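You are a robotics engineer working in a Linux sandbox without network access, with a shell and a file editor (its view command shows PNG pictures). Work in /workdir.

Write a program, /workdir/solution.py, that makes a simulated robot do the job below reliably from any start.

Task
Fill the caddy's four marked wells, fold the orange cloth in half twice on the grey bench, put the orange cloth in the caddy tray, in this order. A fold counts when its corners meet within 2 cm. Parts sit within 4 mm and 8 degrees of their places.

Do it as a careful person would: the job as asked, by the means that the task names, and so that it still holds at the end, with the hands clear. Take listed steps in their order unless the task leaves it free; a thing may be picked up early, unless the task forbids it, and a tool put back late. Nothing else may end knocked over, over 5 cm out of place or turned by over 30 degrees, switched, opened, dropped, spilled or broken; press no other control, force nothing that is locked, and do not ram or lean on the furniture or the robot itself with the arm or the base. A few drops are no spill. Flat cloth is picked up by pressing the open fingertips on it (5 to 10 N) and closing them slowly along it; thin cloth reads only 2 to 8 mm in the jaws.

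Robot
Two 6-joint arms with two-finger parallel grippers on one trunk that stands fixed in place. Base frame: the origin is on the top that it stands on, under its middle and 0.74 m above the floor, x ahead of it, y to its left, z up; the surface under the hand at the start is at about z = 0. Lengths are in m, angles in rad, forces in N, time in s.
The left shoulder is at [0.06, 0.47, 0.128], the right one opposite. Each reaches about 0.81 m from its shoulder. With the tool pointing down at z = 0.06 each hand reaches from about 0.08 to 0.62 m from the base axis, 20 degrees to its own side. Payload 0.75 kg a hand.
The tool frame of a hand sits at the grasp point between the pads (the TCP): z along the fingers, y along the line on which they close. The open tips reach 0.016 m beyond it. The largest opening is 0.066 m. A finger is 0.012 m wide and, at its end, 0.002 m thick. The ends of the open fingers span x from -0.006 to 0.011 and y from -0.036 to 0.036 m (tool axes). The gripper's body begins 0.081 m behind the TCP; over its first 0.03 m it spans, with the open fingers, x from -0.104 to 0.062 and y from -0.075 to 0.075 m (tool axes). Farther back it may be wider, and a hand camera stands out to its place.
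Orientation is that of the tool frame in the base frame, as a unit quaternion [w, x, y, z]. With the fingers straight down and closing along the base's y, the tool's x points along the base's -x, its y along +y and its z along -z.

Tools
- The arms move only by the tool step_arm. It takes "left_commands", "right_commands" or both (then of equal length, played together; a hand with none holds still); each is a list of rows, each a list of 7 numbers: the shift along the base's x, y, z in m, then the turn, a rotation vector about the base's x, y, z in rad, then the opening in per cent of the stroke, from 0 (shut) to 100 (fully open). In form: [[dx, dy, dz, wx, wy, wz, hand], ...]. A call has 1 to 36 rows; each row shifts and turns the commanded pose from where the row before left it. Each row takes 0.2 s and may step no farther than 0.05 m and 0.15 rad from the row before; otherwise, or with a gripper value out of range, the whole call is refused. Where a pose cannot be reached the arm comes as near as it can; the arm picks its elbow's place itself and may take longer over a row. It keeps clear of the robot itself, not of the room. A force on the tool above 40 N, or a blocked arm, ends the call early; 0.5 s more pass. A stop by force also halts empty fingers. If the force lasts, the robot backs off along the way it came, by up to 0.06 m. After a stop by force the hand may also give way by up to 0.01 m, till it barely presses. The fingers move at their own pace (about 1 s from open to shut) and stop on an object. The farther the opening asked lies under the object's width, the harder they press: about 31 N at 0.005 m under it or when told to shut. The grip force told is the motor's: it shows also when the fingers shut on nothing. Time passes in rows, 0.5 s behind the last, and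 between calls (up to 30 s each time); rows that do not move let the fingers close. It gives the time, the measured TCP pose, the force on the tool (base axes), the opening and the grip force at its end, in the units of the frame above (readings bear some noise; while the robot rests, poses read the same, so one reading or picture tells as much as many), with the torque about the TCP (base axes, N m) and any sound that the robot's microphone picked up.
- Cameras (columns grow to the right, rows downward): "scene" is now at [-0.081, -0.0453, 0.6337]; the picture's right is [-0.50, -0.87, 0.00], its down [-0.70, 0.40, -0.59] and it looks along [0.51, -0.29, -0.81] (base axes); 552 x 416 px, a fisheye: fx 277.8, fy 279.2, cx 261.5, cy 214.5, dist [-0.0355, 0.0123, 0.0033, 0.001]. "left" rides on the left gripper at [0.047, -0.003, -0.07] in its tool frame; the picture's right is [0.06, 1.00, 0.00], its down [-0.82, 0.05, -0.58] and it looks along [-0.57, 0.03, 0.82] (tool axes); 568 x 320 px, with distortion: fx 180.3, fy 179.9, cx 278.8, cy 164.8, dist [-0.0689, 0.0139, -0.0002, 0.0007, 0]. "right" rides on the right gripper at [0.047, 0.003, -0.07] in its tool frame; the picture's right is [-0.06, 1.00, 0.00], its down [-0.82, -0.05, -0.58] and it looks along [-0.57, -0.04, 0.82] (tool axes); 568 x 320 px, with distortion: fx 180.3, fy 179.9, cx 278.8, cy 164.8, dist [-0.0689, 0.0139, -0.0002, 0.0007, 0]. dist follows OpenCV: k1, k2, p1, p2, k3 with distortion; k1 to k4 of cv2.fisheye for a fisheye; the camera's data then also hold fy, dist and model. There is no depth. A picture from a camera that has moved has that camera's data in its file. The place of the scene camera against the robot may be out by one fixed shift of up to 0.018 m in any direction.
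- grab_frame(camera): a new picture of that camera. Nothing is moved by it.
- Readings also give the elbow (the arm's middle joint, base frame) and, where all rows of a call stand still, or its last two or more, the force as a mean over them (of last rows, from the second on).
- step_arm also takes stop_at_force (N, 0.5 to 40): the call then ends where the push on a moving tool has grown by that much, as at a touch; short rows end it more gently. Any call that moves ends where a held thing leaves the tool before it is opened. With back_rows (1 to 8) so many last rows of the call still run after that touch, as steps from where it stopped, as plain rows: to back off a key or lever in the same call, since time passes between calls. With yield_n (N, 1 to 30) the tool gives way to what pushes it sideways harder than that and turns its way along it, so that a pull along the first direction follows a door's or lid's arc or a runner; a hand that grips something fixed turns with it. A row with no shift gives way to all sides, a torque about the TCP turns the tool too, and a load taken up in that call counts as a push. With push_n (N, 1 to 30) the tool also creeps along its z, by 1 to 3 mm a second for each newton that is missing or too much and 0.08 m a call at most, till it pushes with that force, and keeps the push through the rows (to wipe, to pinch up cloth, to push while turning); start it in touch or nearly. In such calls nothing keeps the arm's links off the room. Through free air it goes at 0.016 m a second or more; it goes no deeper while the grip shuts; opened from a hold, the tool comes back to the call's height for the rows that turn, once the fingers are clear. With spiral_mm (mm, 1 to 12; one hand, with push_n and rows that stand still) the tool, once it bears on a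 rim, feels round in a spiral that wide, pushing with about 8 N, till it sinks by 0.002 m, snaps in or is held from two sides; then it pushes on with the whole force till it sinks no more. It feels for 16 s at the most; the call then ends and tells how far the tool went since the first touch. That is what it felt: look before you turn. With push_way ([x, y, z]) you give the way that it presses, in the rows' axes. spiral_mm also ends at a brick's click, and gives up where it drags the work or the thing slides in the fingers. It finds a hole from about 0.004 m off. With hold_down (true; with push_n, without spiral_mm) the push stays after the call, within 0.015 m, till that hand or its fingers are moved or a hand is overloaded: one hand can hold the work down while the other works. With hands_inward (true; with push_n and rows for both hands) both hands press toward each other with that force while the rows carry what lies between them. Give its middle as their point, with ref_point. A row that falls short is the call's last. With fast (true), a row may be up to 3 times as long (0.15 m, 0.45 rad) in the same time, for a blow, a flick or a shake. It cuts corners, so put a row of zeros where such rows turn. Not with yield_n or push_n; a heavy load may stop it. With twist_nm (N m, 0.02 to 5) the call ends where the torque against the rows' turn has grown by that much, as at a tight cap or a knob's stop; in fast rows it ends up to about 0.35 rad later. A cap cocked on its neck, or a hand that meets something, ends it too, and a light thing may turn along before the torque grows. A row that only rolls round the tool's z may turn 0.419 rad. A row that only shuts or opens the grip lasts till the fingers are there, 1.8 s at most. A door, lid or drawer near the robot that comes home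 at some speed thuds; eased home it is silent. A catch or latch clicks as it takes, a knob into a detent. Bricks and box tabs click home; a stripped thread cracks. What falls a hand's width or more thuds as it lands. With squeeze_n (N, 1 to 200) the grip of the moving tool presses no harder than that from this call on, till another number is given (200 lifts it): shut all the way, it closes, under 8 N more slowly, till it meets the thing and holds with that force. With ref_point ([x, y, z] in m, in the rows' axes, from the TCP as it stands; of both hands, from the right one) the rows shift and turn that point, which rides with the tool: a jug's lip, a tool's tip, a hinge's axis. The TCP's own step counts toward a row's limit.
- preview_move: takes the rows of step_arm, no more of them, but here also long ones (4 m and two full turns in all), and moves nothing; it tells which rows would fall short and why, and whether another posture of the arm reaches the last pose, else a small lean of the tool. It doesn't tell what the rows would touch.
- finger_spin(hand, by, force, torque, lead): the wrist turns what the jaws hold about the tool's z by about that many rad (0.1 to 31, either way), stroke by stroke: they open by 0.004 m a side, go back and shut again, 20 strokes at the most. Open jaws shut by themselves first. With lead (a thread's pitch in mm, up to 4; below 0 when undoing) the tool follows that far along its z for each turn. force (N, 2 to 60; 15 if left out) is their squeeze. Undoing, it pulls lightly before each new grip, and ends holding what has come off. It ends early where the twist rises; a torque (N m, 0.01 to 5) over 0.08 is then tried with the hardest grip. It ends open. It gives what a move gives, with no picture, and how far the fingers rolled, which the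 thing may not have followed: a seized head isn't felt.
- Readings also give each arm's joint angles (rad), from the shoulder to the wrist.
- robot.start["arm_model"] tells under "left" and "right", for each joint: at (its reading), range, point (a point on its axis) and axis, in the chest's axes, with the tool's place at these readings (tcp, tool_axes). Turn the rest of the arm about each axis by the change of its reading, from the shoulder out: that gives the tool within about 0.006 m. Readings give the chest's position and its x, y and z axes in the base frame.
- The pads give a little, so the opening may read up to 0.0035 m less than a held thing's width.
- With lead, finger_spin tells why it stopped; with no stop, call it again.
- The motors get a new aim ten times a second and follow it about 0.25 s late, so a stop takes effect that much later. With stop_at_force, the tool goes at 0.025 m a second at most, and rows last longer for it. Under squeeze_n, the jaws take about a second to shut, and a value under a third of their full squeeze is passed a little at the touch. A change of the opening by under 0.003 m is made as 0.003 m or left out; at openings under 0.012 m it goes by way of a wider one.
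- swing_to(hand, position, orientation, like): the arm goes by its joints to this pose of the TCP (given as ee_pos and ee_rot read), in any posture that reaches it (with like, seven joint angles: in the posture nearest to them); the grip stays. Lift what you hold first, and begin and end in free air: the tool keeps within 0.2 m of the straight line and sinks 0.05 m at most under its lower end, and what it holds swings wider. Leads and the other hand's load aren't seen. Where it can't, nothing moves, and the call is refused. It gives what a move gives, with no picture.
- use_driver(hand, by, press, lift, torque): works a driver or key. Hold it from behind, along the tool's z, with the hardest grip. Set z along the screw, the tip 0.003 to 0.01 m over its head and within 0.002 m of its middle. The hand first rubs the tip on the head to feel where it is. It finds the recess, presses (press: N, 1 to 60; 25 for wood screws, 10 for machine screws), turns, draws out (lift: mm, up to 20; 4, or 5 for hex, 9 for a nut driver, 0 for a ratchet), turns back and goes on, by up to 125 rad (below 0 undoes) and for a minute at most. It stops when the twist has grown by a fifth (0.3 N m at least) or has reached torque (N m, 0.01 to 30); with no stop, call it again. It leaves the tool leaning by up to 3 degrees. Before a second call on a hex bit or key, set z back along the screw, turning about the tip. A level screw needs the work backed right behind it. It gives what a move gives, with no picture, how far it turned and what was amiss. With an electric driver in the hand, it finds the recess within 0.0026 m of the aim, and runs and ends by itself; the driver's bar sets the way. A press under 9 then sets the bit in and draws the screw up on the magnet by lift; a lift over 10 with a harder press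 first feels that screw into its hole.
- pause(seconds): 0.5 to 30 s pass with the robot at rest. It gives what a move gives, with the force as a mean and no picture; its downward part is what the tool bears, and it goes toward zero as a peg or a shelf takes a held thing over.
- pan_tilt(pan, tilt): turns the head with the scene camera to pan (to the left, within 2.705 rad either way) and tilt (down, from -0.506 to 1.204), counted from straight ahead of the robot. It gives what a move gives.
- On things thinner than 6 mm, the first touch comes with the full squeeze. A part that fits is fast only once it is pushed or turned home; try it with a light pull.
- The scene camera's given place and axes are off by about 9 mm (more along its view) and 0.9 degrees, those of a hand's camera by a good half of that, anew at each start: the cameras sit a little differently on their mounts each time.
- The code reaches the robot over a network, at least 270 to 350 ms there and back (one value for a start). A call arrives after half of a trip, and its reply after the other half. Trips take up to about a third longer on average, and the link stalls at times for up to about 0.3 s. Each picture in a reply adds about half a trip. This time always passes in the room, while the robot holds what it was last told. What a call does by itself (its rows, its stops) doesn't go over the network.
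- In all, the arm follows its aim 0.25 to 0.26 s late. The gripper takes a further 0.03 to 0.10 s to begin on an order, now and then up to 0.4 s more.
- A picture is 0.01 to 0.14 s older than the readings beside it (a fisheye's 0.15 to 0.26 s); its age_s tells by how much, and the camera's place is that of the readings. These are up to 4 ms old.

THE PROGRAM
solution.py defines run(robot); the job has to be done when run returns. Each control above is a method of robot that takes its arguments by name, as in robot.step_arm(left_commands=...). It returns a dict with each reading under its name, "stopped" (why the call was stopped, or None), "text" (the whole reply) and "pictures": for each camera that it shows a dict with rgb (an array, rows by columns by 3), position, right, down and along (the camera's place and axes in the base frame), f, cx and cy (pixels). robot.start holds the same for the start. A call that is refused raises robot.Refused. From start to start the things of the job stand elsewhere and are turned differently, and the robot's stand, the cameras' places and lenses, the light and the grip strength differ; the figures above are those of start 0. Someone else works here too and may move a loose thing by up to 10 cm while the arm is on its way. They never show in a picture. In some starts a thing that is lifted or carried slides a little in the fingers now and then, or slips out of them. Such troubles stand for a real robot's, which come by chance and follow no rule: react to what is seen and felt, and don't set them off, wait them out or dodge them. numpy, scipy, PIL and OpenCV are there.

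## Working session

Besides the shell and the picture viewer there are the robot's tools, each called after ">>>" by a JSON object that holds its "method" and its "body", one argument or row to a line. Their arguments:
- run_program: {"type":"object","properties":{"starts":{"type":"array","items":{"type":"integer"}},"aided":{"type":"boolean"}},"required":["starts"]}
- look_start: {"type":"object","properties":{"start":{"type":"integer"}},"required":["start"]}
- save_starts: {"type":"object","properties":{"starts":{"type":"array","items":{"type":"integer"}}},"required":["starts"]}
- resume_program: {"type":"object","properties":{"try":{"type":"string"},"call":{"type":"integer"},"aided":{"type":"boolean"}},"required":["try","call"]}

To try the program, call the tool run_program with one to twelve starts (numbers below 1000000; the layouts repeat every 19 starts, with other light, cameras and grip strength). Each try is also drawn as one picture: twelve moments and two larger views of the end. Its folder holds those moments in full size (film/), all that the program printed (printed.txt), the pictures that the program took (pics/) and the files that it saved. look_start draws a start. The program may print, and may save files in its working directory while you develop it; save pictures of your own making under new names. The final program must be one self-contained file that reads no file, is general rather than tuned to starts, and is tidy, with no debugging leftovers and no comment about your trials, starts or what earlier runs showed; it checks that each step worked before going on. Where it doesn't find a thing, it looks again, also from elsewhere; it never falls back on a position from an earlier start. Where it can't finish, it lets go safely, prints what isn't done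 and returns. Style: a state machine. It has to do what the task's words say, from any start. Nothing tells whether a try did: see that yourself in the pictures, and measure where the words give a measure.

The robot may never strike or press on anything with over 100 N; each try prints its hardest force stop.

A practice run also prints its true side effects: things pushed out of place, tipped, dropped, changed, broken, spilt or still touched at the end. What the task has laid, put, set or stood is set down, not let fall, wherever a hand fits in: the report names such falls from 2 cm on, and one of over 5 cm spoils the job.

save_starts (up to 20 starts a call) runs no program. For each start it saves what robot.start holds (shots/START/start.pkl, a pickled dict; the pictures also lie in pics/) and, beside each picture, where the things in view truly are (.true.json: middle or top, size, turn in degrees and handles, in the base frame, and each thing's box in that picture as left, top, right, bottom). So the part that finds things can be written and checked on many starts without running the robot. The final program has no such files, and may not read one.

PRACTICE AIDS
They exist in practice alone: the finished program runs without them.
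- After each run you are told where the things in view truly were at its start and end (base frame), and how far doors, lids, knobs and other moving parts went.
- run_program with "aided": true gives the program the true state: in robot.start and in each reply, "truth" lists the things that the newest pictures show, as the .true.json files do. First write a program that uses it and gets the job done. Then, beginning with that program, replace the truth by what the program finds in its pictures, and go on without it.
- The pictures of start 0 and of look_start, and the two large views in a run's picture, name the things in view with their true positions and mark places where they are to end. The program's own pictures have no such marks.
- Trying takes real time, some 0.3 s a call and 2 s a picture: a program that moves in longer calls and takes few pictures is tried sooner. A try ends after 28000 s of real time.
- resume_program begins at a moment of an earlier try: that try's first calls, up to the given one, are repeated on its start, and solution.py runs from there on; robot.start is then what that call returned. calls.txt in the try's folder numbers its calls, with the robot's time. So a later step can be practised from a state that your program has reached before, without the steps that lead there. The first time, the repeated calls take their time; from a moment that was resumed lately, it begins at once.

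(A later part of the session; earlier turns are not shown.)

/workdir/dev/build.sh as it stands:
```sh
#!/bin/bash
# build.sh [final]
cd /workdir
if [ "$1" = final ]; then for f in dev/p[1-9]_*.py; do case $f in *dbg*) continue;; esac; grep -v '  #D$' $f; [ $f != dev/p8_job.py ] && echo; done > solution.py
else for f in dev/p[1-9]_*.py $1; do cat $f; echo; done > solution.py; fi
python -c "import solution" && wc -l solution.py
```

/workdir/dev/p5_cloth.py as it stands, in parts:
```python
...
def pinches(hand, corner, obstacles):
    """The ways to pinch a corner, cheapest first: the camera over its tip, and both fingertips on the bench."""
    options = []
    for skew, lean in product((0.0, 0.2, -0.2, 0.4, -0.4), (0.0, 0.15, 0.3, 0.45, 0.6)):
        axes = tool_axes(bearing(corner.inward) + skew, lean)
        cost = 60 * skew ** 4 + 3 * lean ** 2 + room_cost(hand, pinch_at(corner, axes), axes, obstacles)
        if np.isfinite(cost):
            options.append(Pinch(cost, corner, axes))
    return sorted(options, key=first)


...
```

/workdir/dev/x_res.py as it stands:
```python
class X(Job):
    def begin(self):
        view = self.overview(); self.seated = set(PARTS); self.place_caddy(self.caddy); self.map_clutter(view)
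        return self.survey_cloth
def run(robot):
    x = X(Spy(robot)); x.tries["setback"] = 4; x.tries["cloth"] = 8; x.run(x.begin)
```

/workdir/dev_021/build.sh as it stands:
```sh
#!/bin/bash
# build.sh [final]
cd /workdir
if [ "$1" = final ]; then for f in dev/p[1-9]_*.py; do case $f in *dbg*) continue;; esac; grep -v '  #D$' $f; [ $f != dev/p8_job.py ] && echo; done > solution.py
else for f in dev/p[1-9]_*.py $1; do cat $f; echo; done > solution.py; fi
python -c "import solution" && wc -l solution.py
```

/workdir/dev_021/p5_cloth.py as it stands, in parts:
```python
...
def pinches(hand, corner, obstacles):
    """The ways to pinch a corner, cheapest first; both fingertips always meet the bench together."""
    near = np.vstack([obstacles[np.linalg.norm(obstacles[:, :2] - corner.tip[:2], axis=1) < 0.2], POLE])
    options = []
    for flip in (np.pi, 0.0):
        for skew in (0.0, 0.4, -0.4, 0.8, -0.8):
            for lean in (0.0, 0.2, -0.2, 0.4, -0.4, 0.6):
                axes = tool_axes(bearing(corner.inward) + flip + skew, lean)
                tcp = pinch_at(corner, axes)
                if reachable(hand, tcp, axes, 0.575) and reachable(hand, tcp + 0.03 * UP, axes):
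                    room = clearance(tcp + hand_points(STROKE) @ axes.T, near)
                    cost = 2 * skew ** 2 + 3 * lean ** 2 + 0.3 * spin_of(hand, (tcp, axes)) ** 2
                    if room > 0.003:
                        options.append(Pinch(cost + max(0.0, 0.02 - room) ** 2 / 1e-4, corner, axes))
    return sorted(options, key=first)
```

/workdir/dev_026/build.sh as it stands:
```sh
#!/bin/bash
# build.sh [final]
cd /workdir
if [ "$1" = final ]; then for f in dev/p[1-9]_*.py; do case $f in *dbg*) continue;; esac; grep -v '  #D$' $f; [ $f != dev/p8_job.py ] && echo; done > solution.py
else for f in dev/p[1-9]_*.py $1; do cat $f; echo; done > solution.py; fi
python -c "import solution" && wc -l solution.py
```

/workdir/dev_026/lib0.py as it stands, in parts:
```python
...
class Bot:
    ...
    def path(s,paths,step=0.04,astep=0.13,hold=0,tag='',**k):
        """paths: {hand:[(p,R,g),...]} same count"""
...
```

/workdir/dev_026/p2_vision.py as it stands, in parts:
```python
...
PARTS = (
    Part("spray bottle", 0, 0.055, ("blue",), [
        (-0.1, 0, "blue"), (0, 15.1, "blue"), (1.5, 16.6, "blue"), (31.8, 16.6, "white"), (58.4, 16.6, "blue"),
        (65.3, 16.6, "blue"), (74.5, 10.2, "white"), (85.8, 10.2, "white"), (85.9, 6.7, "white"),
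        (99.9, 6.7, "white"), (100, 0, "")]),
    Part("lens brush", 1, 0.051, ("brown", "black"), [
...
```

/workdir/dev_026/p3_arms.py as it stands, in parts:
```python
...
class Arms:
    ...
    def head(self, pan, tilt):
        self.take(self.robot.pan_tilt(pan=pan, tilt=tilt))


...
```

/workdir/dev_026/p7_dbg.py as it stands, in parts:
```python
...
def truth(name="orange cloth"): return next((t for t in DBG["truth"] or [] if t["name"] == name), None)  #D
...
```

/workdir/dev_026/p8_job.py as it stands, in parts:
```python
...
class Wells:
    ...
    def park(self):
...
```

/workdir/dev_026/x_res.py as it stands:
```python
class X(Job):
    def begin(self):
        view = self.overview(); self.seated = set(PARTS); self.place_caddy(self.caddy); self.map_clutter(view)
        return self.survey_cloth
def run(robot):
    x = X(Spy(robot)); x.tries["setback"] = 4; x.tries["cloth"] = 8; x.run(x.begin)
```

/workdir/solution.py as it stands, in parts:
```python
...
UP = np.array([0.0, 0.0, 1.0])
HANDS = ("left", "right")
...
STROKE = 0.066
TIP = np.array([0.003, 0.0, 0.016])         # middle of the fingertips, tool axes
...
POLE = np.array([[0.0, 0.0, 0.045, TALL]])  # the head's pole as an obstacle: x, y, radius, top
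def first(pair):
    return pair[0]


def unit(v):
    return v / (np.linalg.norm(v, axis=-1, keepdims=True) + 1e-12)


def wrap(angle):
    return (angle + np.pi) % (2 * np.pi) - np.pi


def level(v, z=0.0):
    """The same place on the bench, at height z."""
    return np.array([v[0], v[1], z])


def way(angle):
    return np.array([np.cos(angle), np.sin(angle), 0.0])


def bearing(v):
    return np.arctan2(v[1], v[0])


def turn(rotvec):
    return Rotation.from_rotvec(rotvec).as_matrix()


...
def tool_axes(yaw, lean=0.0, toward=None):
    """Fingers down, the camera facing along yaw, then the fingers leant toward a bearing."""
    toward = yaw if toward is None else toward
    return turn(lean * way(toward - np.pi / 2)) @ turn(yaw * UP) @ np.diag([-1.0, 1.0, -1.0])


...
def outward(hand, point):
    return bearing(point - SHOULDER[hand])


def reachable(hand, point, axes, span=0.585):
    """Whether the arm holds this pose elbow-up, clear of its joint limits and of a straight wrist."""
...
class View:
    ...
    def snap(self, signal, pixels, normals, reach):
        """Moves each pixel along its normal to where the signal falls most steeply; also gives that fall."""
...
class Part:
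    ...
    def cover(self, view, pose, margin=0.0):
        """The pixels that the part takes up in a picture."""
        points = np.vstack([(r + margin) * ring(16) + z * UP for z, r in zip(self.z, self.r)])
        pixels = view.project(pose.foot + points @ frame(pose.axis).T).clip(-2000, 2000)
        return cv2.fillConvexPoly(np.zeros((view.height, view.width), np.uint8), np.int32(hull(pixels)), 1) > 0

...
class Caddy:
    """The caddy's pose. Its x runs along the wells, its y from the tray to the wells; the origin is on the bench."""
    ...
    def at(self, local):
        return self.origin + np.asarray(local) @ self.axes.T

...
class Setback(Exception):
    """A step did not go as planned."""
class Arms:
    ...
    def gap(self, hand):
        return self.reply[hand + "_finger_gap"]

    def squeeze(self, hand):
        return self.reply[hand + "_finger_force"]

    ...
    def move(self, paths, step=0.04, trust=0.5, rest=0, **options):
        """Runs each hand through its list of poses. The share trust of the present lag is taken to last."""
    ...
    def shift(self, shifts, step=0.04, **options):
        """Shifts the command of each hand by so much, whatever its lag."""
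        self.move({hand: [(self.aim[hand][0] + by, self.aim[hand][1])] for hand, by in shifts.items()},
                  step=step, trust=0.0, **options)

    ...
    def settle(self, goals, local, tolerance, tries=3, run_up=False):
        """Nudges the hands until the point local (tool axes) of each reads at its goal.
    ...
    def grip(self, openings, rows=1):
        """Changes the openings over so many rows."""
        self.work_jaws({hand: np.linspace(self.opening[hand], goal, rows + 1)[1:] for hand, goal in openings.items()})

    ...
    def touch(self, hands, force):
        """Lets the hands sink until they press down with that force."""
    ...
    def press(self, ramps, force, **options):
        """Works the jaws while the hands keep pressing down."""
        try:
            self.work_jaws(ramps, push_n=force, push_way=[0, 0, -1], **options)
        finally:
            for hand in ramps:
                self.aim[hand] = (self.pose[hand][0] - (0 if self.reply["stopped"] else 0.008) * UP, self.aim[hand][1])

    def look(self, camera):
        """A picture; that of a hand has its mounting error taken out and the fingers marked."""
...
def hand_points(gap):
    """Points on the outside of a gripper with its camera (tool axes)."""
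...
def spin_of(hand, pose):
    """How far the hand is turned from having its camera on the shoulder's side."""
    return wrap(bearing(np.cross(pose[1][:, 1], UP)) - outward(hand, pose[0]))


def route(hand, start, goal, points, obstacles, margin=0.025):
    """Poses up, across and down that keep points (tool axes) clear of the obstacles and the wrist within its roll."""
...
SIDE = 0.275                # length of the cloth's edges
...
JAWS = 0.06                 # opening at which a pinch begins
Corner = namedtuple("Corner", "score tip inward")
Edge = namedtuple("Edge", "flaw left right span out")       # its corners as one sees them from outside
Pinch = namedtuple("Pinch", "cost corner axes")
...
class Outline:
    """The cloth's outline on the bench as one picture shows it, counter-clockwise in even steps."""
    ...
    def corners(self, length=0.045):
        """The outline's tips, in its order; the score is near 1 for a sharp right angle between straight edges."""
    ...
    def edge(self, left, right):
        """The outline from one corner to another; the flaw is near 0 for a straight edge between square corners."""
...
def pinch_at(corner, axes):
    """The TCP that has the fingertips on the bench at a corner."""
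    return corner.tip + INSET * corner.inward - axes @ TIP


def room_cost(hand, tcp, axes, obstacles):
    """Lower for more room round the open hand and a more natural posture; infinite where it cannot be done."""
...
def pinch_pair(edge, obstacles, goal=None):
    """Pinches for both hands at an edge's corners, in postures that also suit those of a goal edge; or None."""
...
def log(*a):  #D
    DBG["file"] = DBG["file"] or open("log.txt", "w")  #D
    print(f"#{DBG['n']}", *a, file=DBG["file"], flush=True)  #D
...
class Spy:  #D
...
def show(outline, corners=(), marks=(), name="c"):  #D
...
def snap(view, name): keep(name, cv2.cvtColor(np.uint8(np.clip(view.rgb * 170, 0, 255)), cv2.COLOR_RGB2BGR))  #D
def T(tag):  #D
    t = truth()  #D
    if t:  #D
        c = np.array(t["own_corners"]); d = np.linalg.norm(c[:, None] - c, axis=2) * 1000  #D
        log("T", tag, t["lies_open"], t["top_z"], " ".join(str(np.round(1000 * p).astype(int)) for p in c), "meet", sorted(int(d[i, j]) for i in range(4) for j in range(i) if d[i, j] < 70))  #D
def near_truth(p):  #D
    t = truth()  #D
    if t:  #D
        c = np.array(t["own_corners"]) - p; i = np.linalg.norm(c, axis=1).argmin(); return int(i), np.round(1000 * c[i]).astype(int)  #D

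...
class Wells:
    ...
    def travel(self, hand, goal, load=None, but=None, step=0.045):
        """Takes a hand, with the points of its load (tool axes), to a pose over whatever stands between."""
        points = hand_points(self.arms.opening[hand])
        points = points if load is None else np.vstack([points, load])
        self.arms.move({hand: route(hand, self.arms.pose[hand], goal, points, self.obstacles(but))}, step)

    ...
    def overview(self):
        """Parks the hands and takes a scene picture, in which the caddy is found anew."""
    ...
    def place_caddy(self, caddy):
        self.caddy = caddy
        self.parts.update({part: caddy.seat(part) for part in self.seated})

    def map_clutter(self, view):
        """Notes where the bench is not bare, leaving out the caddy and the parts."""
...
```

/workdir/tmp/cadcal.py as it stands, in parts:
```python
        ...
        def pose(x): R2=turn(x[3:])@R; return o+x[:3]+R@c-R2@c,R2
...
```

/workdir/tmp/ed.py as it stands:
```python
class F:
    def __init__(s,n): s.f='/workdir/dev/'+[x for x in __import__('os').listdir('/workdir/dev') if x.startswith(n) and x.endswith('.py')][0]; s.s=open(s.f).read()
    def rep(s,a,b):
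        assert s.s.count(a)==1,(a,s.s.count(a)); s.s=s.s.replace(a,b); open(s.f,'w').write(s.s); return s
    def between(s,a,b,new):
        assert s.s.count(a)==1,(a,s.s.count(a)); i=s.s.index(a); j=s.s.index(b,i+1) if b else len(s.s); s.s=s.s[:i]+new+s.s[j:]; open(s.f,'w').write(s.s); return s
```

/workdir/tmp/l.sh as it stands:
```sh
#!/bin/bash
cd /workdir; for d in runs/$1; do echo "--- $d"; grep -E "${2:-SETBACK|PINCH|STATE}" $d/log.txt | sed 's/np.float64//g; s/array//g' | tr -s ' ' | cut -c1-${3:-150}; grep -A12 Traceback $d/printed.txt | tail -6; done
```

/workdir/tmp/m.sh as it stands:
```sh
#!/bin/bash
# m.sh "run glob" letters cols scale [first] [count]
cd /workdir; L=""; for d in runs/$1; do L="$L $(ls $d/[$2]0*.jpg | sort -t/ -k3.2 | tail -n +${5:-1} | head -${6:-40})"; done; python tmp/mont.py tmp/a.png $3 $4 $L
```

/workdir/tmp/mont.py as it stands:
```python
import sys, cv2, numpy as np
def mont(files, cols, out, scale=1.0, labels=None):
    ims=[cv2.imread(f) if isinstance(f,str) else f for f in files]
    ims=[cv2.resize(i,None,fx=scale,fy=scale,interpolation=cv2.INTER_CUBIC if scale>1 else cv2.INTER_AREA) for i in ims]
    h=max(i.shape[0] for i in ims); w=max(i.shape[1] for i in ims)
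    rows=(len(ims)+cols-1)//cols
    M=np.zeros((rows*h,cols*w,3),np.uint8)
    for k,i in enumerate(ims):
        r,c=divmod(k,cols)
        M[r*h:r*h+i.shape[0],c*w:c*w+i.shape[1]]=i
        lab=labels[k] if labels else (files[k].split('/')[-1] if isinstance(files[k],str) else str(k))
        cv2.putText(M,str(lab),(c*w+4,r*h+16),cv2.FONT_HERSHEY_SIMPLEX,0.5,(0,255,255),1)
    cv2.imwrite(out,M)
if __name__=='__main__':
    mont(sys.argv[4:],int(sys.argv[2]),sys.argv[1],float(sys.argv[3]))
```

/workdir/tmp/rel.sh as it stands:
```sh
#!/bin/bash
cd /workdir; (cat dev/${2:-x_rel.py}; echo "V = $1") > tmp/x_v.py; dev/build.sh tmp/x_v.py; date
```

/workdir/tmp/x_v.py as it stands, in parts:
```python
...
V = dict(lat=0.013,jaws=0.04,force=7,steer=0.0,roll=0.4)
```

```bash
cd /workdir; cat > dev/p9_fold.py <<'E'
# ---------------------------------------------------------------- the cloth's part of the job

AHEAD, LEFT = way(0.0), way(np.pi / 2)
NEAR, FAR = 0.22, 0.62      # the ends of the lane along which the cloth is worked
# Ways of the fingertips that hold the cloth, as x and height: to hang it up, to lay its lower half down
# away from the robot, to come back over that half, and to lay all of it down toward the robot.
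HANG = ((0.19, 0.31), (0.19, 0.29))
TRAIL = ((0.19, 0.27), (0.25, 0.24), (0.34, 0.215), (0.44, 0.125), (0.47, 0.11))
RETURN = ((0.43, 0.125), (0.38, 0.1), (0.35, 0.055))
SPREAD = ((0.54, 0.31), (0.54, 0.27), (0.42, 0.22), (0.26, 0.06), (0.21, 0.02), (0.205, 0.012))
CLOTH_TRIES = 14


class Job(Wells):

    def __init__(self, robot):
        super().__init__(robot)
        self.tilts = {hand: [] for hand in HANDS}
        self.drift = np.zeros(3)        # where the hands find the cloth against where the scene camera has it
        self.lane = None
        self.outline = self.edge = self.plans = self.lead = self.hold = self.targets = None
        self.creases = []               # for each fold made, the way that its crease faces

    # ------------------------------------------------------------ shared steps

    def see_cloth(self):
        """Takes the cloth's outline from the scene camera, and finds the strip of bench that has most room for it."""
        view = self.overview()
        self.map_clutter(view)
        view.free = ~np.any([part.cover(view, pose, 0.01) for part, pose in self.parts.items()], 0)
        view.origin = view.origin + self.drift
        self.outline = Outline(view, np.array([0.36, 0.12, 0.0]), 0.36, 0.002)
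        show(self.outline, self.outline.corners(), name="s")  #D
        border = np.float32(self.outline.points[:, :2] - self.drift[:2])
        self.clutter = self.clutter[[cv2.pointPolygonTest(border, (x, y), True) < -0.035 for x, y, _, _ in self.clutter]]
        self.clutter[:, :2] += self.drift[:2]
        self.place_caddy(Caddy(self.caddy.origin + self.drift, self.caddy.axes))
        obstacles = self.obstacles()
        beside = obstacles[(obstacles[:, 0] > 0.15) & (obstacles[:, 0] < 0.54)]
        ys = np.arange(0.0, 0.17, 0.005)
        room = (np.abs(beside[:, 1] - ys[:, None]) - beside[:, 2]).min(1)
        self.lane = ys[np.argmax(np.minimum(room, 0.2) - 0.01 * ys)]
        log("lane", self.lane, room.max(), self.drift)  #D

    def see_corner(self, hand, corner, reach):
        """The corner as a hand's camera shows it, within reach of where it was expected."""
        outline = Outline(self.arms.look(hand), corner.tip, 0.11, 0.001)
        found = [c for c in outline.corners(0.035)
                 if np.linalg.norm(c.tip - corner.tip) < reach and c.inward @ corner.inward > 0.7]
        show(outline, found, [corner.tip], "h")  #D
        if not found:
            raise Setback("the cloth's corner is not where it was")
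        return max(found, key=lambda c: c.score - np.linalg.norm(c.tip - corner.tip) / reach)

    def sight(self, plans):
        """Looks at each hand's corner from two heights. How the corner seems to shift tells how the hand truly leans."""
        arms, paths, sighted = self.arms, {}, {}
        for hand, plan in plans.items():
            arms.opening[hand] = STROKE
            goal = (pinch_at(plan.corner, plan.axes) + 0.1 * plan.axes[:, 2] / plan.axes[2, 2], plan.axes)
            poses = route(hand, arms.pose[hand], goal, hand_points(STROKE), self.obstacles())
            paths[hand] = poses + poses[-1:] * (4 - len(poses))
        arms.move(paths, 0.045)
        far = {hand: (self.see_corner(hand, plan.corner, 0.05), arms.pose[hand][0][2]) for hand, plan in plans.items()}
        axes = {hand: turn(np.cross(plan.corner.inward, far[hand][0].inward) * (len(self.creases) == 0)) @ plan.axes
                for hand, plan in plans.items()}
        arms.move({hand: [(pinch_at(far[hand][0], axes[hand]) + 0.025 * UP, axes[hand])] for hand in plans}, 0.025, 1.0)
        for hand, (before, height) in far.items():
            corner = self.see_corner(hand, before, 0.02)
            slope = (before.tip - corner.tip) / (height - arms.pose[hand][0][2])
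            across = axes[hand][:, 1] @ turn(outward(hand, corner.tip) * UP)
            if min(before.score, corner.score) > 0.4 and np.linalg.norm(slope) < 0.15:
                self.tilts[hand].append((across, slope @ axes[hand][:, 1]))
            tilt = self.tilt(hand, corner.tip, axes[hand])
            log("corner", hand, round(before.score, 2), round(corner.score, 2), corner.tip, "off", (1000 * (corner.tip - plans[hand].corner.tip)).round(), "vis %.1f used %.1f" % (np.degrees(slope @ axes[hand][:, 1]), np.degrees(tilt @ axes[hand][:, 1])), "true", near_truth(corner.tip))  #D
            corner = corner._replace(tip=corner.tip - 0.025 * tilt)
            sighted[hand] = Pinch(plans[hand].cost, corner, turn(np.cross(tilt, UP)) @ axes[hand])
        self.drift += 0.5 * np.mean([sighted[hand].corner.tip - plans[hand].corner.tip for hand in plans], 0)
        return sighted

    def tilt(self, hand, point, axes):
        """How a hand truly leans along the line of its jaws, from its sightings; later ones count more."""
        rows = np.array([np.r_[across[:2], slope] for across, slope in self.tilts[hand]]).reshape(-1, 3)
        rows = np.vstack([rows * 0.7 ** np.arange(len(rows))[::-1, None], 0.15 * np.eye(2, 3)])
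        across = axes[:, 1] @ turn(outward(hand, point) * UP)
        return np.linalg.lstsq(rows[:, :2], rows[:, 2], rcond=None)[0] @ across[:2] * axes[:, 1]

    def pinch(self, poses):
        """Sweeps the cloth up between the fingertips of each of the hands, and lifts it."""
        arms = self.arms
        goals = {hand: tcp + 0.007 * UP for hand, (tcp, _) in poses.items()}
        arms.opening.update({hand: JAWS for hand in poses})
        arms.move({hand: [(goals[hand], axes)] for hand, (_, axes) in poses.items()}, 0.01, 1.0)
        arms.settle(goals, np.zeros(3), np.array([0.003, 0.003, 0.006]))
        arms.touch(poses, 7)
        for hand in poses: log("touch", hand, (1000 * (arms.pose[hand][0] - poses[hand][0]) @ poses[hand][1]).round(1))  #D
        for ramp in ((*np.linspace(JAWS, 0.012, 8)[1:], 0.0), (0.0,), (0.0,)):
            try:
                arms.press({hand: ramp for hand in poses}, 7)
                break
            except Setback:
                pass
        arms.shift({hand: 0.04 * UP for hand in poses}, 0.015)
        for hand in poses: log("PINCH", hand, arms.gap(hand), arms.squeeze(hand), near_truth(arms.point(hand, TIP)))  #D
        self.check_hold(poses)

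    def check_hold(self, hands):
        if not all(self.arms.gap(hand) > 0.0006 and self.arms.squeeze(hand) > 2.5 for hand in hands):
            raise Setback("the cloth is not in the fingers")

    def let_go(self, hands):
        self.arms.grip({hand: 0.035 for hand in hands}, 3)
        self.arms.shift({hand: 0.06 * UP for hand in hands}, 0.03)

    def slide(self, hand, poses, force):
        """Presses the fingertips on the cloth at the first pose and draws it along through the others."""
        arms = self.arms
        arms.move({hand: [(poses[0][0] + 0.009 * UP, poses[0][1])]}, 0.02, 1.0)
        arms.touch([hand], force)
        height = arms.aim[hand][0][2]
        arms.move({hand: [(level(point, height), axes) for point, axes in poses[1:]]}, 0.015, 0.0,
                  push_n=force, push_way=[0, 0, -1])
        arms.aim[hand] = arms.pose[hand]
        arms.shift({hand: 0.08 * UP}, 0.03)

    def carry_edge(self, stations, step, **options):
        """Takes the edge that both hands hold along the lane, through stations of x and height."""
        self.arms.move({hand: [(np.array([x, self.lane, z]) + offset - axes @ TIP, axes) for x, z in stations]
                        for hand, (offset, axes) in self.hold.items()}, step, **options)
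        self.check_hold(HANDS)

    # ------------------------------------------------------------ deciding what the cloth needs

    def survey_cloth(self):
        self.tries["cloth"] += 1
        self.see_cloth()
        log("AREA", round(self.outline.area / SIDE ** 2, 2), len(self.creases), [(round(s.flaw, 1), round(1000 * s.span)) for s in self.outline.sides()], [(round(e.flaw, 1), round(np.degrees(bearing(e.out)))) for e in sorted(self.outline.hems(), key=first)[:2]]); T("survey")  #D
        if self.tries["cloth"] > CLOTH_TRIES:
            return None
        return (self.judge_open, self.judge_strip, self.judge_square)[len(self.creases)]

    def judge_open(self):
        """A cloth that shows a whole side is taken up by it; any other is dragged open."""
        hems = [edge for edge in self.outline.hems() if edge.flaw < 3.5]
        if hems:
            return self.face(min(hems, key=lambda edge: edge.flaw + edge.out[0]))
        return self.drag_cloth

    def judge_strip(self):
        """The strip is folded from the end that, facing the robot, has the first crease on the right."""
        sides = self.outline.sides()
        if not sides:
            return None
        return self.face(max(sides, key=lambda side: side.out @ np.cross(self.creases[0], UP)))

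    def face(self, edge):
        """Has both hands take an edge if they can; if not, it is first led round to the robot."""
        facing = edge.out[0] < -0.8 and abs((edge.left.tip[1] + edge.right.tip[1]) / 2 - self.lane) < 0.07
        self.plans = pinch_pair(edge, self.obstacles()) if facing else None
        if self.plans: log("PAIR", [(round(p.cost, 1), round(np.degrees(bearing(np.cross(p.axes[:, 1], UP)))), round(np.degrees(np.arccos(-p.axes[2, 2])))) for p in self.plans.values()])  #D
        self.edge, self.lead = edge, (np.array([NEAR + 0.03 * len(self.creases), self.lane, 0.0]), -AHEAD, SIDE)
        return self.lift_cloth if self.plans else self.turn_cloth

    def judge_square(self):
        """The folded cloth is brought up beside the tray, its last crease first."""
        sides = self.outline.sides()
        if not sides:
            return None
        self.edge = edge = max(sides, key=lambda side: side.out @ self.creases[1])
        pull = self.caddy.axes[:, 0] * -np.sign(self.caddy.axes[1, 0])
        spot = level(self.caddy.at(Caddy.TRAY)) - 0.17 * pull
        self.lead = (spot, pull, SIDE / 2)
        ready = edge.out @ pull > 0.95 and np.linalg.norm((edge.left.tip + edge.right.tip) / 2 - spot) < 0.04
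        return self.carry_cloth if ready else self.turn_cloth

    # ------------------------------------------------------------ working the cloth

    def drag_cloth(self):
        """Drags a corner along the bench to an end of the lane, which draws the cloth open."""
        arms, hand, middle, options = self.arms, "left", self.outline.middle, []
        for corner, x in product(self.outline.corners(), (0.13, FAR)):
            goal = np.array([x, self.lane, 0.0])
            gain = np.linalg.norm(goal - middle) - np.linalg.norm(corner.tip - middle)
            out = unit(corner.tip - middle) @ unit(goal - middle)
            options.append((2 * (1 - out) ** 2 - 5 * corner.score - 50 * gain, corner, goal))
        _, corner, goal = min(options, key=first)
        log("DRAG", corner, goal)  #D
        plan = Pinch(0.0, corner, tool_axes(outward(hand, corner.tip)))
        try:
            plan = self.sight({hand: plan})[hand]
        except Setback:
            pass
        spot = pinch_at(plan.corner, plan.axes)
        arms.opening[hand] = 0.004
        arms.move({hand: [(spot + 0.05 * UP, plan.axes)]}, 0.02, 1.0, rest=4)
        self.slide(hand, [(spot, plan.axes), (goal, plan.axes)], 5)
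        return self.survey_cloth

    def turn_cloth(self):
        """Presses the open fingers on an edge and leads it round to a place, as one leads a trailer."""
        edge, (goal, facing, length), obstacles, options = self.edge, self.lead, self.obstacles(), []
        angle, beam = wrap(bearing(facing) - bearing(edge.out)), 0.82 * length
        outs = np.array([turn(share * angle * UP) @ edge.out for share in np.linspace(0, 1, 7)])
        axle = (edge.left.tip + edge.right.tip) / 2 - beam * edge.out
        trip = goal - beam * facing - axle
        pulls = np.r_[0, np.cumsum(np.maximum(0.2, outs[1:] @ unit(trip)) ** 2)]
        spots = axle + trip * pulls[:, None] / pulls[-1] + (beam - 0.035 - 0.015 * (length < SIDE)) * outs
        for hand, flip, lean in product(HANDS, (0.0, np.pi), (0.0, 0.3, -0.3, 0.55, -0.55)):
            poses = []
            for spot, out in zip(spots, outs):
                axes = tool_axes(bearing(out) + flip, lean)
                axes = turn(np.cross(self.tilt(hand, spot, axes), UP)) @ axes
                poses.append((spot - axes @ TIP, axes))
            spins = np.array([spin_of(hand, pose) for pose in poses])
            costs = [min(room_cost(hand, *pose, obstacles), 20) for pose in poses]
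            options.append((max(costs) + np.mean(costs) + 2 * lean ** 2 + 50 * (np.abs(np.diff(spins)).max() > 3), hand, poses))
        cost, hand, poses = min(options, key=first)
        log("TURN", round(np.degrees(angle)), hand, round(cost, 1), spots[0], trip)  #D
        self.arms.opening[hand] = STROKE
        self.travel(hand, (poses[0][0] + 0.06 * UP, poses[0][1]))
        self.slide(hand, poses, 8)
        self.creases = [turn(angle * UP) @ crease for crease in self.creases]
        return self.survey_cloth

    def lift_cloth(self):
        """Pinches both corners of the edge and peels the cloth off the bench."""
        plans = self.sight(self.plans)
        T("before")  #D
        self.pinch({hand: (pinch_at(plan.corner, plan.axes), plan.axes) for hand, plan in plans.items()})
        left, right = (self.arms.point(hand, TIP) for hand in HANDS)
        square = turn(wrap(np.pi / 2 - bearing(left - right)) * UP)
        self.hold = {hand: (side * np.linalg.norm(left - right) / 2 * LEFT, square @ plans[hand].axes)
                     for hand, side in zip(HANDS, (1, -1))}
        self.carry_edge([((left[0] + right[0]) / 2 + 0.06, 0.18)], 0.025)
        self.tries["lay"] = 0
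        return self.lay_half

    def lay_half(self):
        """Lays the hanging cloth's lower half face down, and looks whether its corners have come to lie flat."""
        arms = self.arms
        self.tries["lay"] += 1
        self.carry_edge(HANG, 0.035, rest=6)
        T("hang")  #D
        self.carry_edge(TRAIL + RETURN, 0.02)
        T("short")  #D
        try:
            self.targets = {hand: self.see_corner(hand, Corner(1.0, level(arms.point(hand, TIP)) - 0.04 * AHEAD,
                                                               unit(AHEAD - unit(offset))), 0.06)
                            for hand, (offset, _) in self.hold.items()}
            span = np.linalg.norm(self.targets["left"].tip - self.targets["right"].tip)
            log("LOWER", round(1000 * span), [(round(c.score, 2), near_truth(c.tip)) for c in self.targets.values()])  #D
            if abs(span - SIDE / 2 ** len(self.creases)) < 0.015 and min(c.score for c in self.targets.values()) > 0.3:
                return self.close_fold
        except Setback:
            pass
        self.carry_edge(RETURN[::-1], 0.03)
        if self.creases and self.tries["lay"] >= 3:
            return self.lay_half if self.tries["lay"] < 4 else self.spread_cloth
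        return self.lay_half if self.tries["lay"] < 3 else self.spread_cloth

    def spread_cloth(self):
        """Lays all of the hanging cloth down toward the robot."""
        self.carry_edge(SPREAD[:1], 0.035, rest=6)
        self.carry_edge(SPREAD[1:], 0.02)
        self.let_go(HANDS)
        return self.survey_cloth

    def close_fold(self):
        """Sets the held corners down on those of the lower half."""
        arms = self.arms
        spots = {hand: corner.tip + self.short * corner.inward for hand, corner in self.targets.items()}
        arms.move({hand: [(spots[hand] + 0.03 * UP + 0.008 * AHEAD - axes @ TIP, axes)]
                   for hand, (_, axes) in self.hold.items()}, 0.012, 1.0)
        for hand in HANDS:
            corner = self.see_corner(hand, self.targets[hand], 0.02) if self.relook else self.targets[hand]
            log("relook", hand, round(corner.score, 2), (1000 * (corner.tip - self.targets[hand].tip)).round())  #D
            self.targets[hand], spots[hand] = corner, corner.tip + self.short * corner.inward
        arms.move({hand: [(spots[hand] + 0.012 * UP - axes @ TIP, axes)] for hand, (_, axes) in self.hold.items()}, 0.01, 1.0)
        arms.settle({hand: spots[hand] + 0.012 * UP for hand in HANDS}, TIP, np.array([0.002, 0.002, 0.004]))
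        T("down"); log("  tips", [arms.point(h, TIP) for h in HANDS], [arms.gap(h) for h in HANDS], [c.tip for c in self.targets.values()])  #D
        for h in HANDS: snap(arms.look(h), "w")  #D
        self.let_go(HANDS)
        for h in HANDS: snap(arms.look(h), "w")  #D
        self.creases.append(AHEAD)
        T("FOLD%d" % len(self.creases))  #D
        return self.survey_cloth

    short, relook = 0.012, False

    def carry_cloth(self):
        """Pinches the folded cloth's spine and draws it over the tray's wall."""
        arms, hand, edge, (_, pull, _) = self.arms, "right", self.edge, self.lead
        tray, obstacles = level(self.caddy.at(Caddy.TRAY)), self.obstacles()
        middle, end = (edge.left.tip + edge.right.tip) / 2, tray + 0.06 * pull
        cost, flip, lean = min((2 * lean ** 2 + sum(
            room_cost(hand, spot - axes @ TIP, axes, obstacles[obstacles[:, 3] > 0.03]) for spot in (middle, end)), flip, lean)
            for flip, lean in product((np.pi / 2, -np.pi / 2), (0.0, 0.2, -0.2, 0.4, -0.4, 0.6))
            for axes in [tool_axes(bearing(pull) + flip, lean)])
        log("CARRY", tray, pull, cost, flip, lean)  #D
        axes = tool_axes(bearing(edge.out) + flip, lean)
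        arms.opening[hand] = STROKE
        self.travel(hand, (middle + 0.08 * axes[:, 2] / axes[2, 2] - axes @ TIP, axes))
        outline = Outline(arms.look(hand), middle, 0.16, 0.001)
        show(outline, outline.corners(), [middle], "h")  #D
        near = outline.points[outline.seen & (np.abs(np.cross(edge.out, outline.points - middle)[:, 2]) < 0.03)]
        middle = middle + ((near - middle) @ edge.out).max() * edge.out
        axes = turn(np.cross(self.tilt(hand, middle, axes), UP)) @ axes
        T("before")  #D
        self.pinch({hand: (middle - 0.012 * edge.out - axes @ TIP, axes)})
        axes = turn(wrap(bearing(pull) - bearing(edge.out)) * UP) @ axes
        for point in (tray - 0.12 * pull + 0.05 * UP, tray + 0.05 * UP, end + 0.035 * UP, end + 0.018 * UP):
            arms.move({hand: [(point - axes @ TIP, axes)]}, 0.012, 1.0)
            snap(arms.look("scene"), "v"); T("carry")  #D
        self.let_go([hand])
        snap(arms.look(hand), "w")  #D
        snap(self.overview(), "v"); T("END")  #D
        return None

    def free_cloth(self):
        self.let_go(HANDS)
        return self.survey_cloth

    def run(self, state=None):
        state = state or self.survey
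        while state and self.tries["setback"] < 6:
            log("== STATE", state.__name__, self.arms.reply["t"], self.move and self.move.part.name)  #D
            try:
                state = state()
            except Setback as setback:
                log("SETBACK", setback)  #D
                self.tries["setback"] += 1
                state = self.free_cloth if self.tries["cloth"] else self.recover


def run(robot):
    robot = Spy(robot)  #D
    Job(robot).run()
E
dev/build.sh; python - <<'E'
import sys; sys.path.insert(0,'/workdir')
from solution import *
for lane in (0.03,0.1,0.16):
  for x in (0.18,0.22,0.25,0.3,0.35):
    out=[]
    for w in (0.275,0.14):
        e=Edge(0,Corner(1,np.array([x,lane+w/2,0]),way(-np.pi/4)),Corner(1,np.array([x,lane-w/2,0]),way(np.pi/4)),w,-AHEAD)
        p=pinch_pair(e,POLE)
        out.append(p and [(round(q.cost,1), round(np.degrees(bearing(np.cross(q.axes[:, 1], UP)))), round(np.degrees(np.arccos(-q.axes[2, 2])))) for q in p.values()])
        if p: out.append([[reachable(h,np.array([xx,q.corner.tip[1],z+0.016]),q.axes,0.595) for xx,z in ((0.19,0.3),(0.47,0.11),(0.54,0.3))] for h,q in p.items()][1])
    print(lane,x,str(out).replace('np.float64','').replace('np.',''))
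E
```

```text
1771 solution.py
0.03 0.18 [[((0.0), -45, 0), ((0.1), 45, 0)], [True_, True_, False], [((0.7), -56, 26), ((0.1), 56, 0)], [True_, False, False]]
0.03 0.22 [[((0.0), -45, 0), ((0.0), 45, 0)], [True_, True_, False], [((0.7), -56, 26), ((0.1), 56, 0)], [True_, False, False]]
0.03 0.25 [[((0.0), -45, 0), ((0.0), 45, 0)], [True_, True_, False], [((0.7), -56, 26), ((0.1), 56, 0)], [True_, False, False]]
0.03 0.3 [[((0.0), -45, 0), ((0.0), 45, 0)], [True_, True_, False], [((0.7), -56, 26), ((0.1), 56, 0)], [True_, False, False]]
0.03 0.35 [[((0.0), -45, 0), ((0.0), 45, 0)], [True_, True_, False], [((0.1), -56, 0), ((0.7), 56, 26)], [True_, True_, False]]
0.1 0.18 [[((0.0), -45, 0), ((0.1), 45, 0)], [False, False, False], [((0.7), -56, 26), ((0.1), 56, 0)], [False, False, False]]
0.1 0.22 [[((0.0), -45, 0), ((0.1), 45, 0)], [False, False, False], [((0.7), -56, 26), ((0.1), 56, 0)], [False, False, False]]
0.1 0.25 [[((0.0), -45, 0), ((0.0), 45, 0)], [False, False, False], [((0.7), -56, 26), ((0.1), 56, 0)], [False, False, False]]
0.1 0.3 [[((0.0), -45, 0), ((0.0), 45, 0)], [False, False, False], [((0.1), -56, 0), ((0.7), 56, 26)], [True_, True_, False]]
0.1 0.35 [[((0.0), -45, 0), ((0.0), 45, 0)], [False, False, False], [((0.1), -56, 0), ((0.7), 56, 26)], [True_, True_, False]]
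0.16 0.18 [[((0.0), -45, 0), ((0.1), 45, 0)], [False, False, False], [((0.1), -56, 0), ((0.7), 56, 26)], [False, False, False]]
0.16 0.22 [[((0.0), -45, 0), ((0.1), 45, 0)], [False, False, False], [((0.1), -56, 0), ((0.7), 56, 26)], [False, False, False]]
0.16 0.25 [[((0.0), -45, 0), ((0.0), 45, 0)], [False, False, False], [((0.1), -56, 0), ((0.7), 56, 26)], [False, False, False]]
0.16 0.3 [[((0.0), -45, 0), ((0.0), 45, 0)], [False, False, False], [((0.1), -56, 0), ((0.7), 56, 26)], [False, False, False]]
0.16 0.35 [[((0.0), -45, 0), ((0.1), 45, 9)], [False, False, False], [((0.1), -56, 0), ((0.7), 56, 26)], [False, False, False]]
```

```bash
cd /workdir; python - <<'E'
exec(open('/workdir/tmp/ed.py').read())
f=F('p5')
f.rep('''        cost = 60 * skew ** 4 + 3 * lean ** 2 + room_cost(hand, pinch_at(corner, axes), axes, obstacles)
''','''        tcp = pinch_at(corner, axes)
        strain = 0.0 if reachable(hand, np.array([0.36, tcp[1], 0.1]), axes) else 0.5
        cost = 60 * skew ** 4 + 3 * lean ** 2 + strain + room_cost(hand, tcp, axes, obstacles)
''')
open('dev/x_res.py','w').write('''class X(Job):
    def begin(self):
        self.park(); self.arms.head(0.0, 1.0); self.arms.look("scene")
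        c, t = np.array(truth("teal caddy")["centre"]), np.array(truth("caddy tray")["top"])
        self.caddy = Caddy(level(c), turn((bearing(c - t) - np.pi / 2) * UP)); self.seated = set(PARTS)
        self.creases = V.get("creases", []); self.tries["cloth"] = V.get("cloth", 7); self.tries["setback"] = 4
        return self.survey_cloth
def run(robot):
    x = X(Spy(robot)); x.run(x.begin)
''')
E
tmp/rel.sh "dict()" x_res.py
```

```text
1784 solution.py
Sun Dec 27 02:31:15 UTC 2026
```

>>> {"method": "resume_program", "body": {
  "try": "021_start5",
  "call": 276,
  "aided": true
}}

```text
start 5: the program ran to its end; ended at 639 s after 26 calls; force stops 0; side effects: none; picture: runs/027_start5/film.png
truly, at the start (base frame, m): teal caddy middle [0.449, -0.206, 0.014], turned -92.0 degrees; small spray bottle middle [0.387, -0.007, 0.05], turned 25.0 degrees; lens brush middle [0.494, -0.052, 0.048], turned 148.0 degrees; swab tube middle [0.448, 0.084, 0.04], turned 126.0 degrees; air duster can middle [0.182, -0.18, 0.05], turned -43.0 degrees; orange cloth middle [0.29, 0.153, 0.018], its own corners [[0.251, 0.25, 0.025], [0.272, 0.165, 0.001], [0.245, 0.1, 0.018], [0.325, 0.253, 0.001]], 28% lying open; grey bench top [0.341, -0.025, 0.0], turned -90.0 degrees; caddy tray top [0.422, -0.205, 0.004], turned -92.0 degrees; white panel meter middle [0.326, -0.36, 0.021], turned -90.0 degrees; black panel meter middle [0.246, -0.36, 0.021], turned -90.0 degrees; grey panel meter middle [0.406, -0.36, 0.021], turned -90.0 degrees; black pointer knob middle [0.298, -0.438, 0.01], turned -90.0 degrees; red mushroom head middle [0.364, -0.438, 0.013], turned -90.0 degrees; blue pointer knob middle [0.237, -0.438, 0.01], turned -90.0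 degrees; yellow patch lead middle [0.325, 0.434, 0.003]; purple patch lead middle [0.237, 0.434, 0.003]
truly, at the end (base frame, m): teal caddy middle [0.448, -0.206, 0.014], turned -93.0 degrees; small spray bottle middle [0.55, -0.136, 0.054], turned -8.0 degrees; lens brush middle [0.547, -0.185, 0.052], turned 167.0 degrees; swab tube middle [0.546, -0.233, 0.044], turned 102.0 degrees; air duster can middle [0.543, -0.283, 0.054], turned -56.0 degrees; orange cloth middle [0.309, 0.159, 0.004], its own corners [[0.28, 0.344, 0.009], [0.142, 0.129, 0.005], [0.31, -0.032, 0.007], [0.479, 0.171, 0.021]], 88% lying open; grey bench top [0.341, -0.025, 0.0], turned -90.0 degrees; caddy tray top [0.42, -0.205, 0.004], turned -93.0 degrees; blue pointer knob middle [0.237, -0.438, 0.01], turned -90.0 degrees; black pointer knob middle [0.298, -0.438, 0.01], turned -90.0 degrees; black panel meter middle [0.246, -0.36, 0.021], turned -90.0 degrees; red mushroom head middle [0.364, -0.438, 0.013], turned -90.0 degrees; white panel meter middle [0.326, -0.36, 0.021], turned -90.0 degrees; purple patch lead middle [0.237, 0.434, 0.003]; grey panel meter middle [0.406, -0.36, 0.021], turned -90.0 degrees; yellow patch lead middle [0.325, 0.434, 0.003]
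```

```bash
cd /workdir; tmp/l.sh '027*' "SETBACK|PINCH|STATE| T |LOWER|TURN|CARRY|PAIR|AREA|corner|lane|STOP" 170
```

```text
--- runs/027_start5
#3 == STATE begin 591.5 None
#5 == STATE survey_cloth 594.7 None
#7 lane 0.11 0.21999999999999997 [0. 0. 0.]
#7 AREA 0.99 0 [((0.8), 270), ((0.7), 275), ((0.8), 269), ((0.6), 274)] [((0.6), -123), ((0.7), 58)]
#7 T survey 0.97 0.021 [250 349 10] [105 118 4] [329 -31 8] [465 196 21] meet []
#7 == STATE judge_open 596.5 None
#7 == STATE turn_cloth 596.5 None
#7 TURN 33 left 0.5 [0.2128 0.2249 0. ] [ 0.0722 -0.0122 0. ]
#13 == STATE survey_cloth 610.3 None
#16 lane 0.11 0.21000000000000002 [0. 0. 0.]
#16 AREA 0.9 0 [((1.1), 266), ((2.9), 271), ((2.3), 240), ((0.5), 259)] [((1.5), -14), ((1.6), -105)]
#16 T survey 0.89 0.021 [204 253 12] [158 13 4] [402 -58 8] [459 201 21] meet []
#16 == STATE judge_open 615.6 None
#16 == STATE turn_cloth 615.6 None
#16 TURN -75 left 1.9 [0.2979 0.0239 0. ] [ 0.098 -0.0978 0. ]
#22 == STATE survey_cloth 630.2 None
#23 SETBACK the arm fell short of its aim
#23 == STATE free_cloth 633.4 None
#25 == STATE survey_cloth 637.2 None
#26 SETBACK the arm fell short of its aim
```

```bash
cd /workdir; sed -n '/#16 TURN/,$p' runs/027_start5/log.txt | cut -c1-420 | head -30; tmp/m.sh '027*' s 3 1.0
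```

```text
#16 TURN -75 left 1.9 [0.2979 0.0239 0.    ] [ 0.098  -0.0978  0.    ]
#17    move left [0.2971 0.021  0.076 ] lag [-0.4  1.7 -2.2] [0.3 1.3 0.2] F [-6.8, 11.2, -1.1] 0.0658 0.0
#18    move left [0.2971 0.021  0.025 ] lag [ 2.1 -0.6  4.3] [-0.6  0.2 -0.1] F [1.4, -1.2, 3.2] 0.0658 0.0
#19    grip left 0.0658 0.1 [0.2992 0.02   0.0176] [1.5, -1.7, 6.3]
#20    grip left 0.0658 0.0 [0.2999 0.0188 0.0171] [-0.2, 1.1, 11.7]
#21    move left [0.252  0.11   0.0091] lag [-5.9 -7.4  9.1] [-1.   0.7 -0.9] F [2.5, -8.6, 11.4] 0.0653 0.0
#22    move left [0.2461 0.1026 0.0982] lag [  1.    9.3 -18.3] [2.3 1.1 0.3] F [0.8, -1.4, -5.7] 0.0658 0.1
#22 == STATE survey_cloth 630.2 None
#23    move left [0.22 0.5  0.25] lag [  23.8 -284.   -35.6] [  3.2  -1.  131. ] F [5.1, -7.9, 1.2] 0.0658 0.1
#23 t: 633.4
left_ee_pos: [0.2438, 0.216, 0.2144]
left_ee_rot: [-0.007, 0.91, -0.414, -0.022]
left_wrist_force: [5.1, -7.9, 1.2]
left_ft_torque: [-0.11, -0.19, 0.0]
left_finger_gap: 0.0658
left_finger_force: 0.1
left_joint angles: [0.939, -0.12, 0.0, 1.756, 0.009, 1.552, -3.058]
left_elbow: [0.0741, 0.4517, 0.4327]
left hand out of reach, approached as far as the arm can: row 11 (row 11: joint 6 at its end (1 is at the shoulder); short by 0.013 m and 0.105 rad)
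right_ee_pos: [0.2517, -0.4676, 0.2653]
right_ee_rot: [0.012, 0.002, 1.0, 0.006]
right_wrist_force: [-0.1, -0.2, 0.9]
right_ft_torque: [0.0, 0.02, -0.02]
right_finger_gap: 0.0348
right_finger_force: 0.0
right_joint angles: [0.0, -0.559, 0.0, 1.96, 0.012, 1.717, 0.003]
right_elbow: [-0.049, -0.47, 0.414]
left joints allow a turn about the tool's z of: [0.0, -6.109]
chest position: [-0.0002, 0.0, 0.128]
chest axes: [[1.0, 0.0, 0.0], [0.0, 1.0, 0.0], [0.0, 0.0, 1.0]]
```

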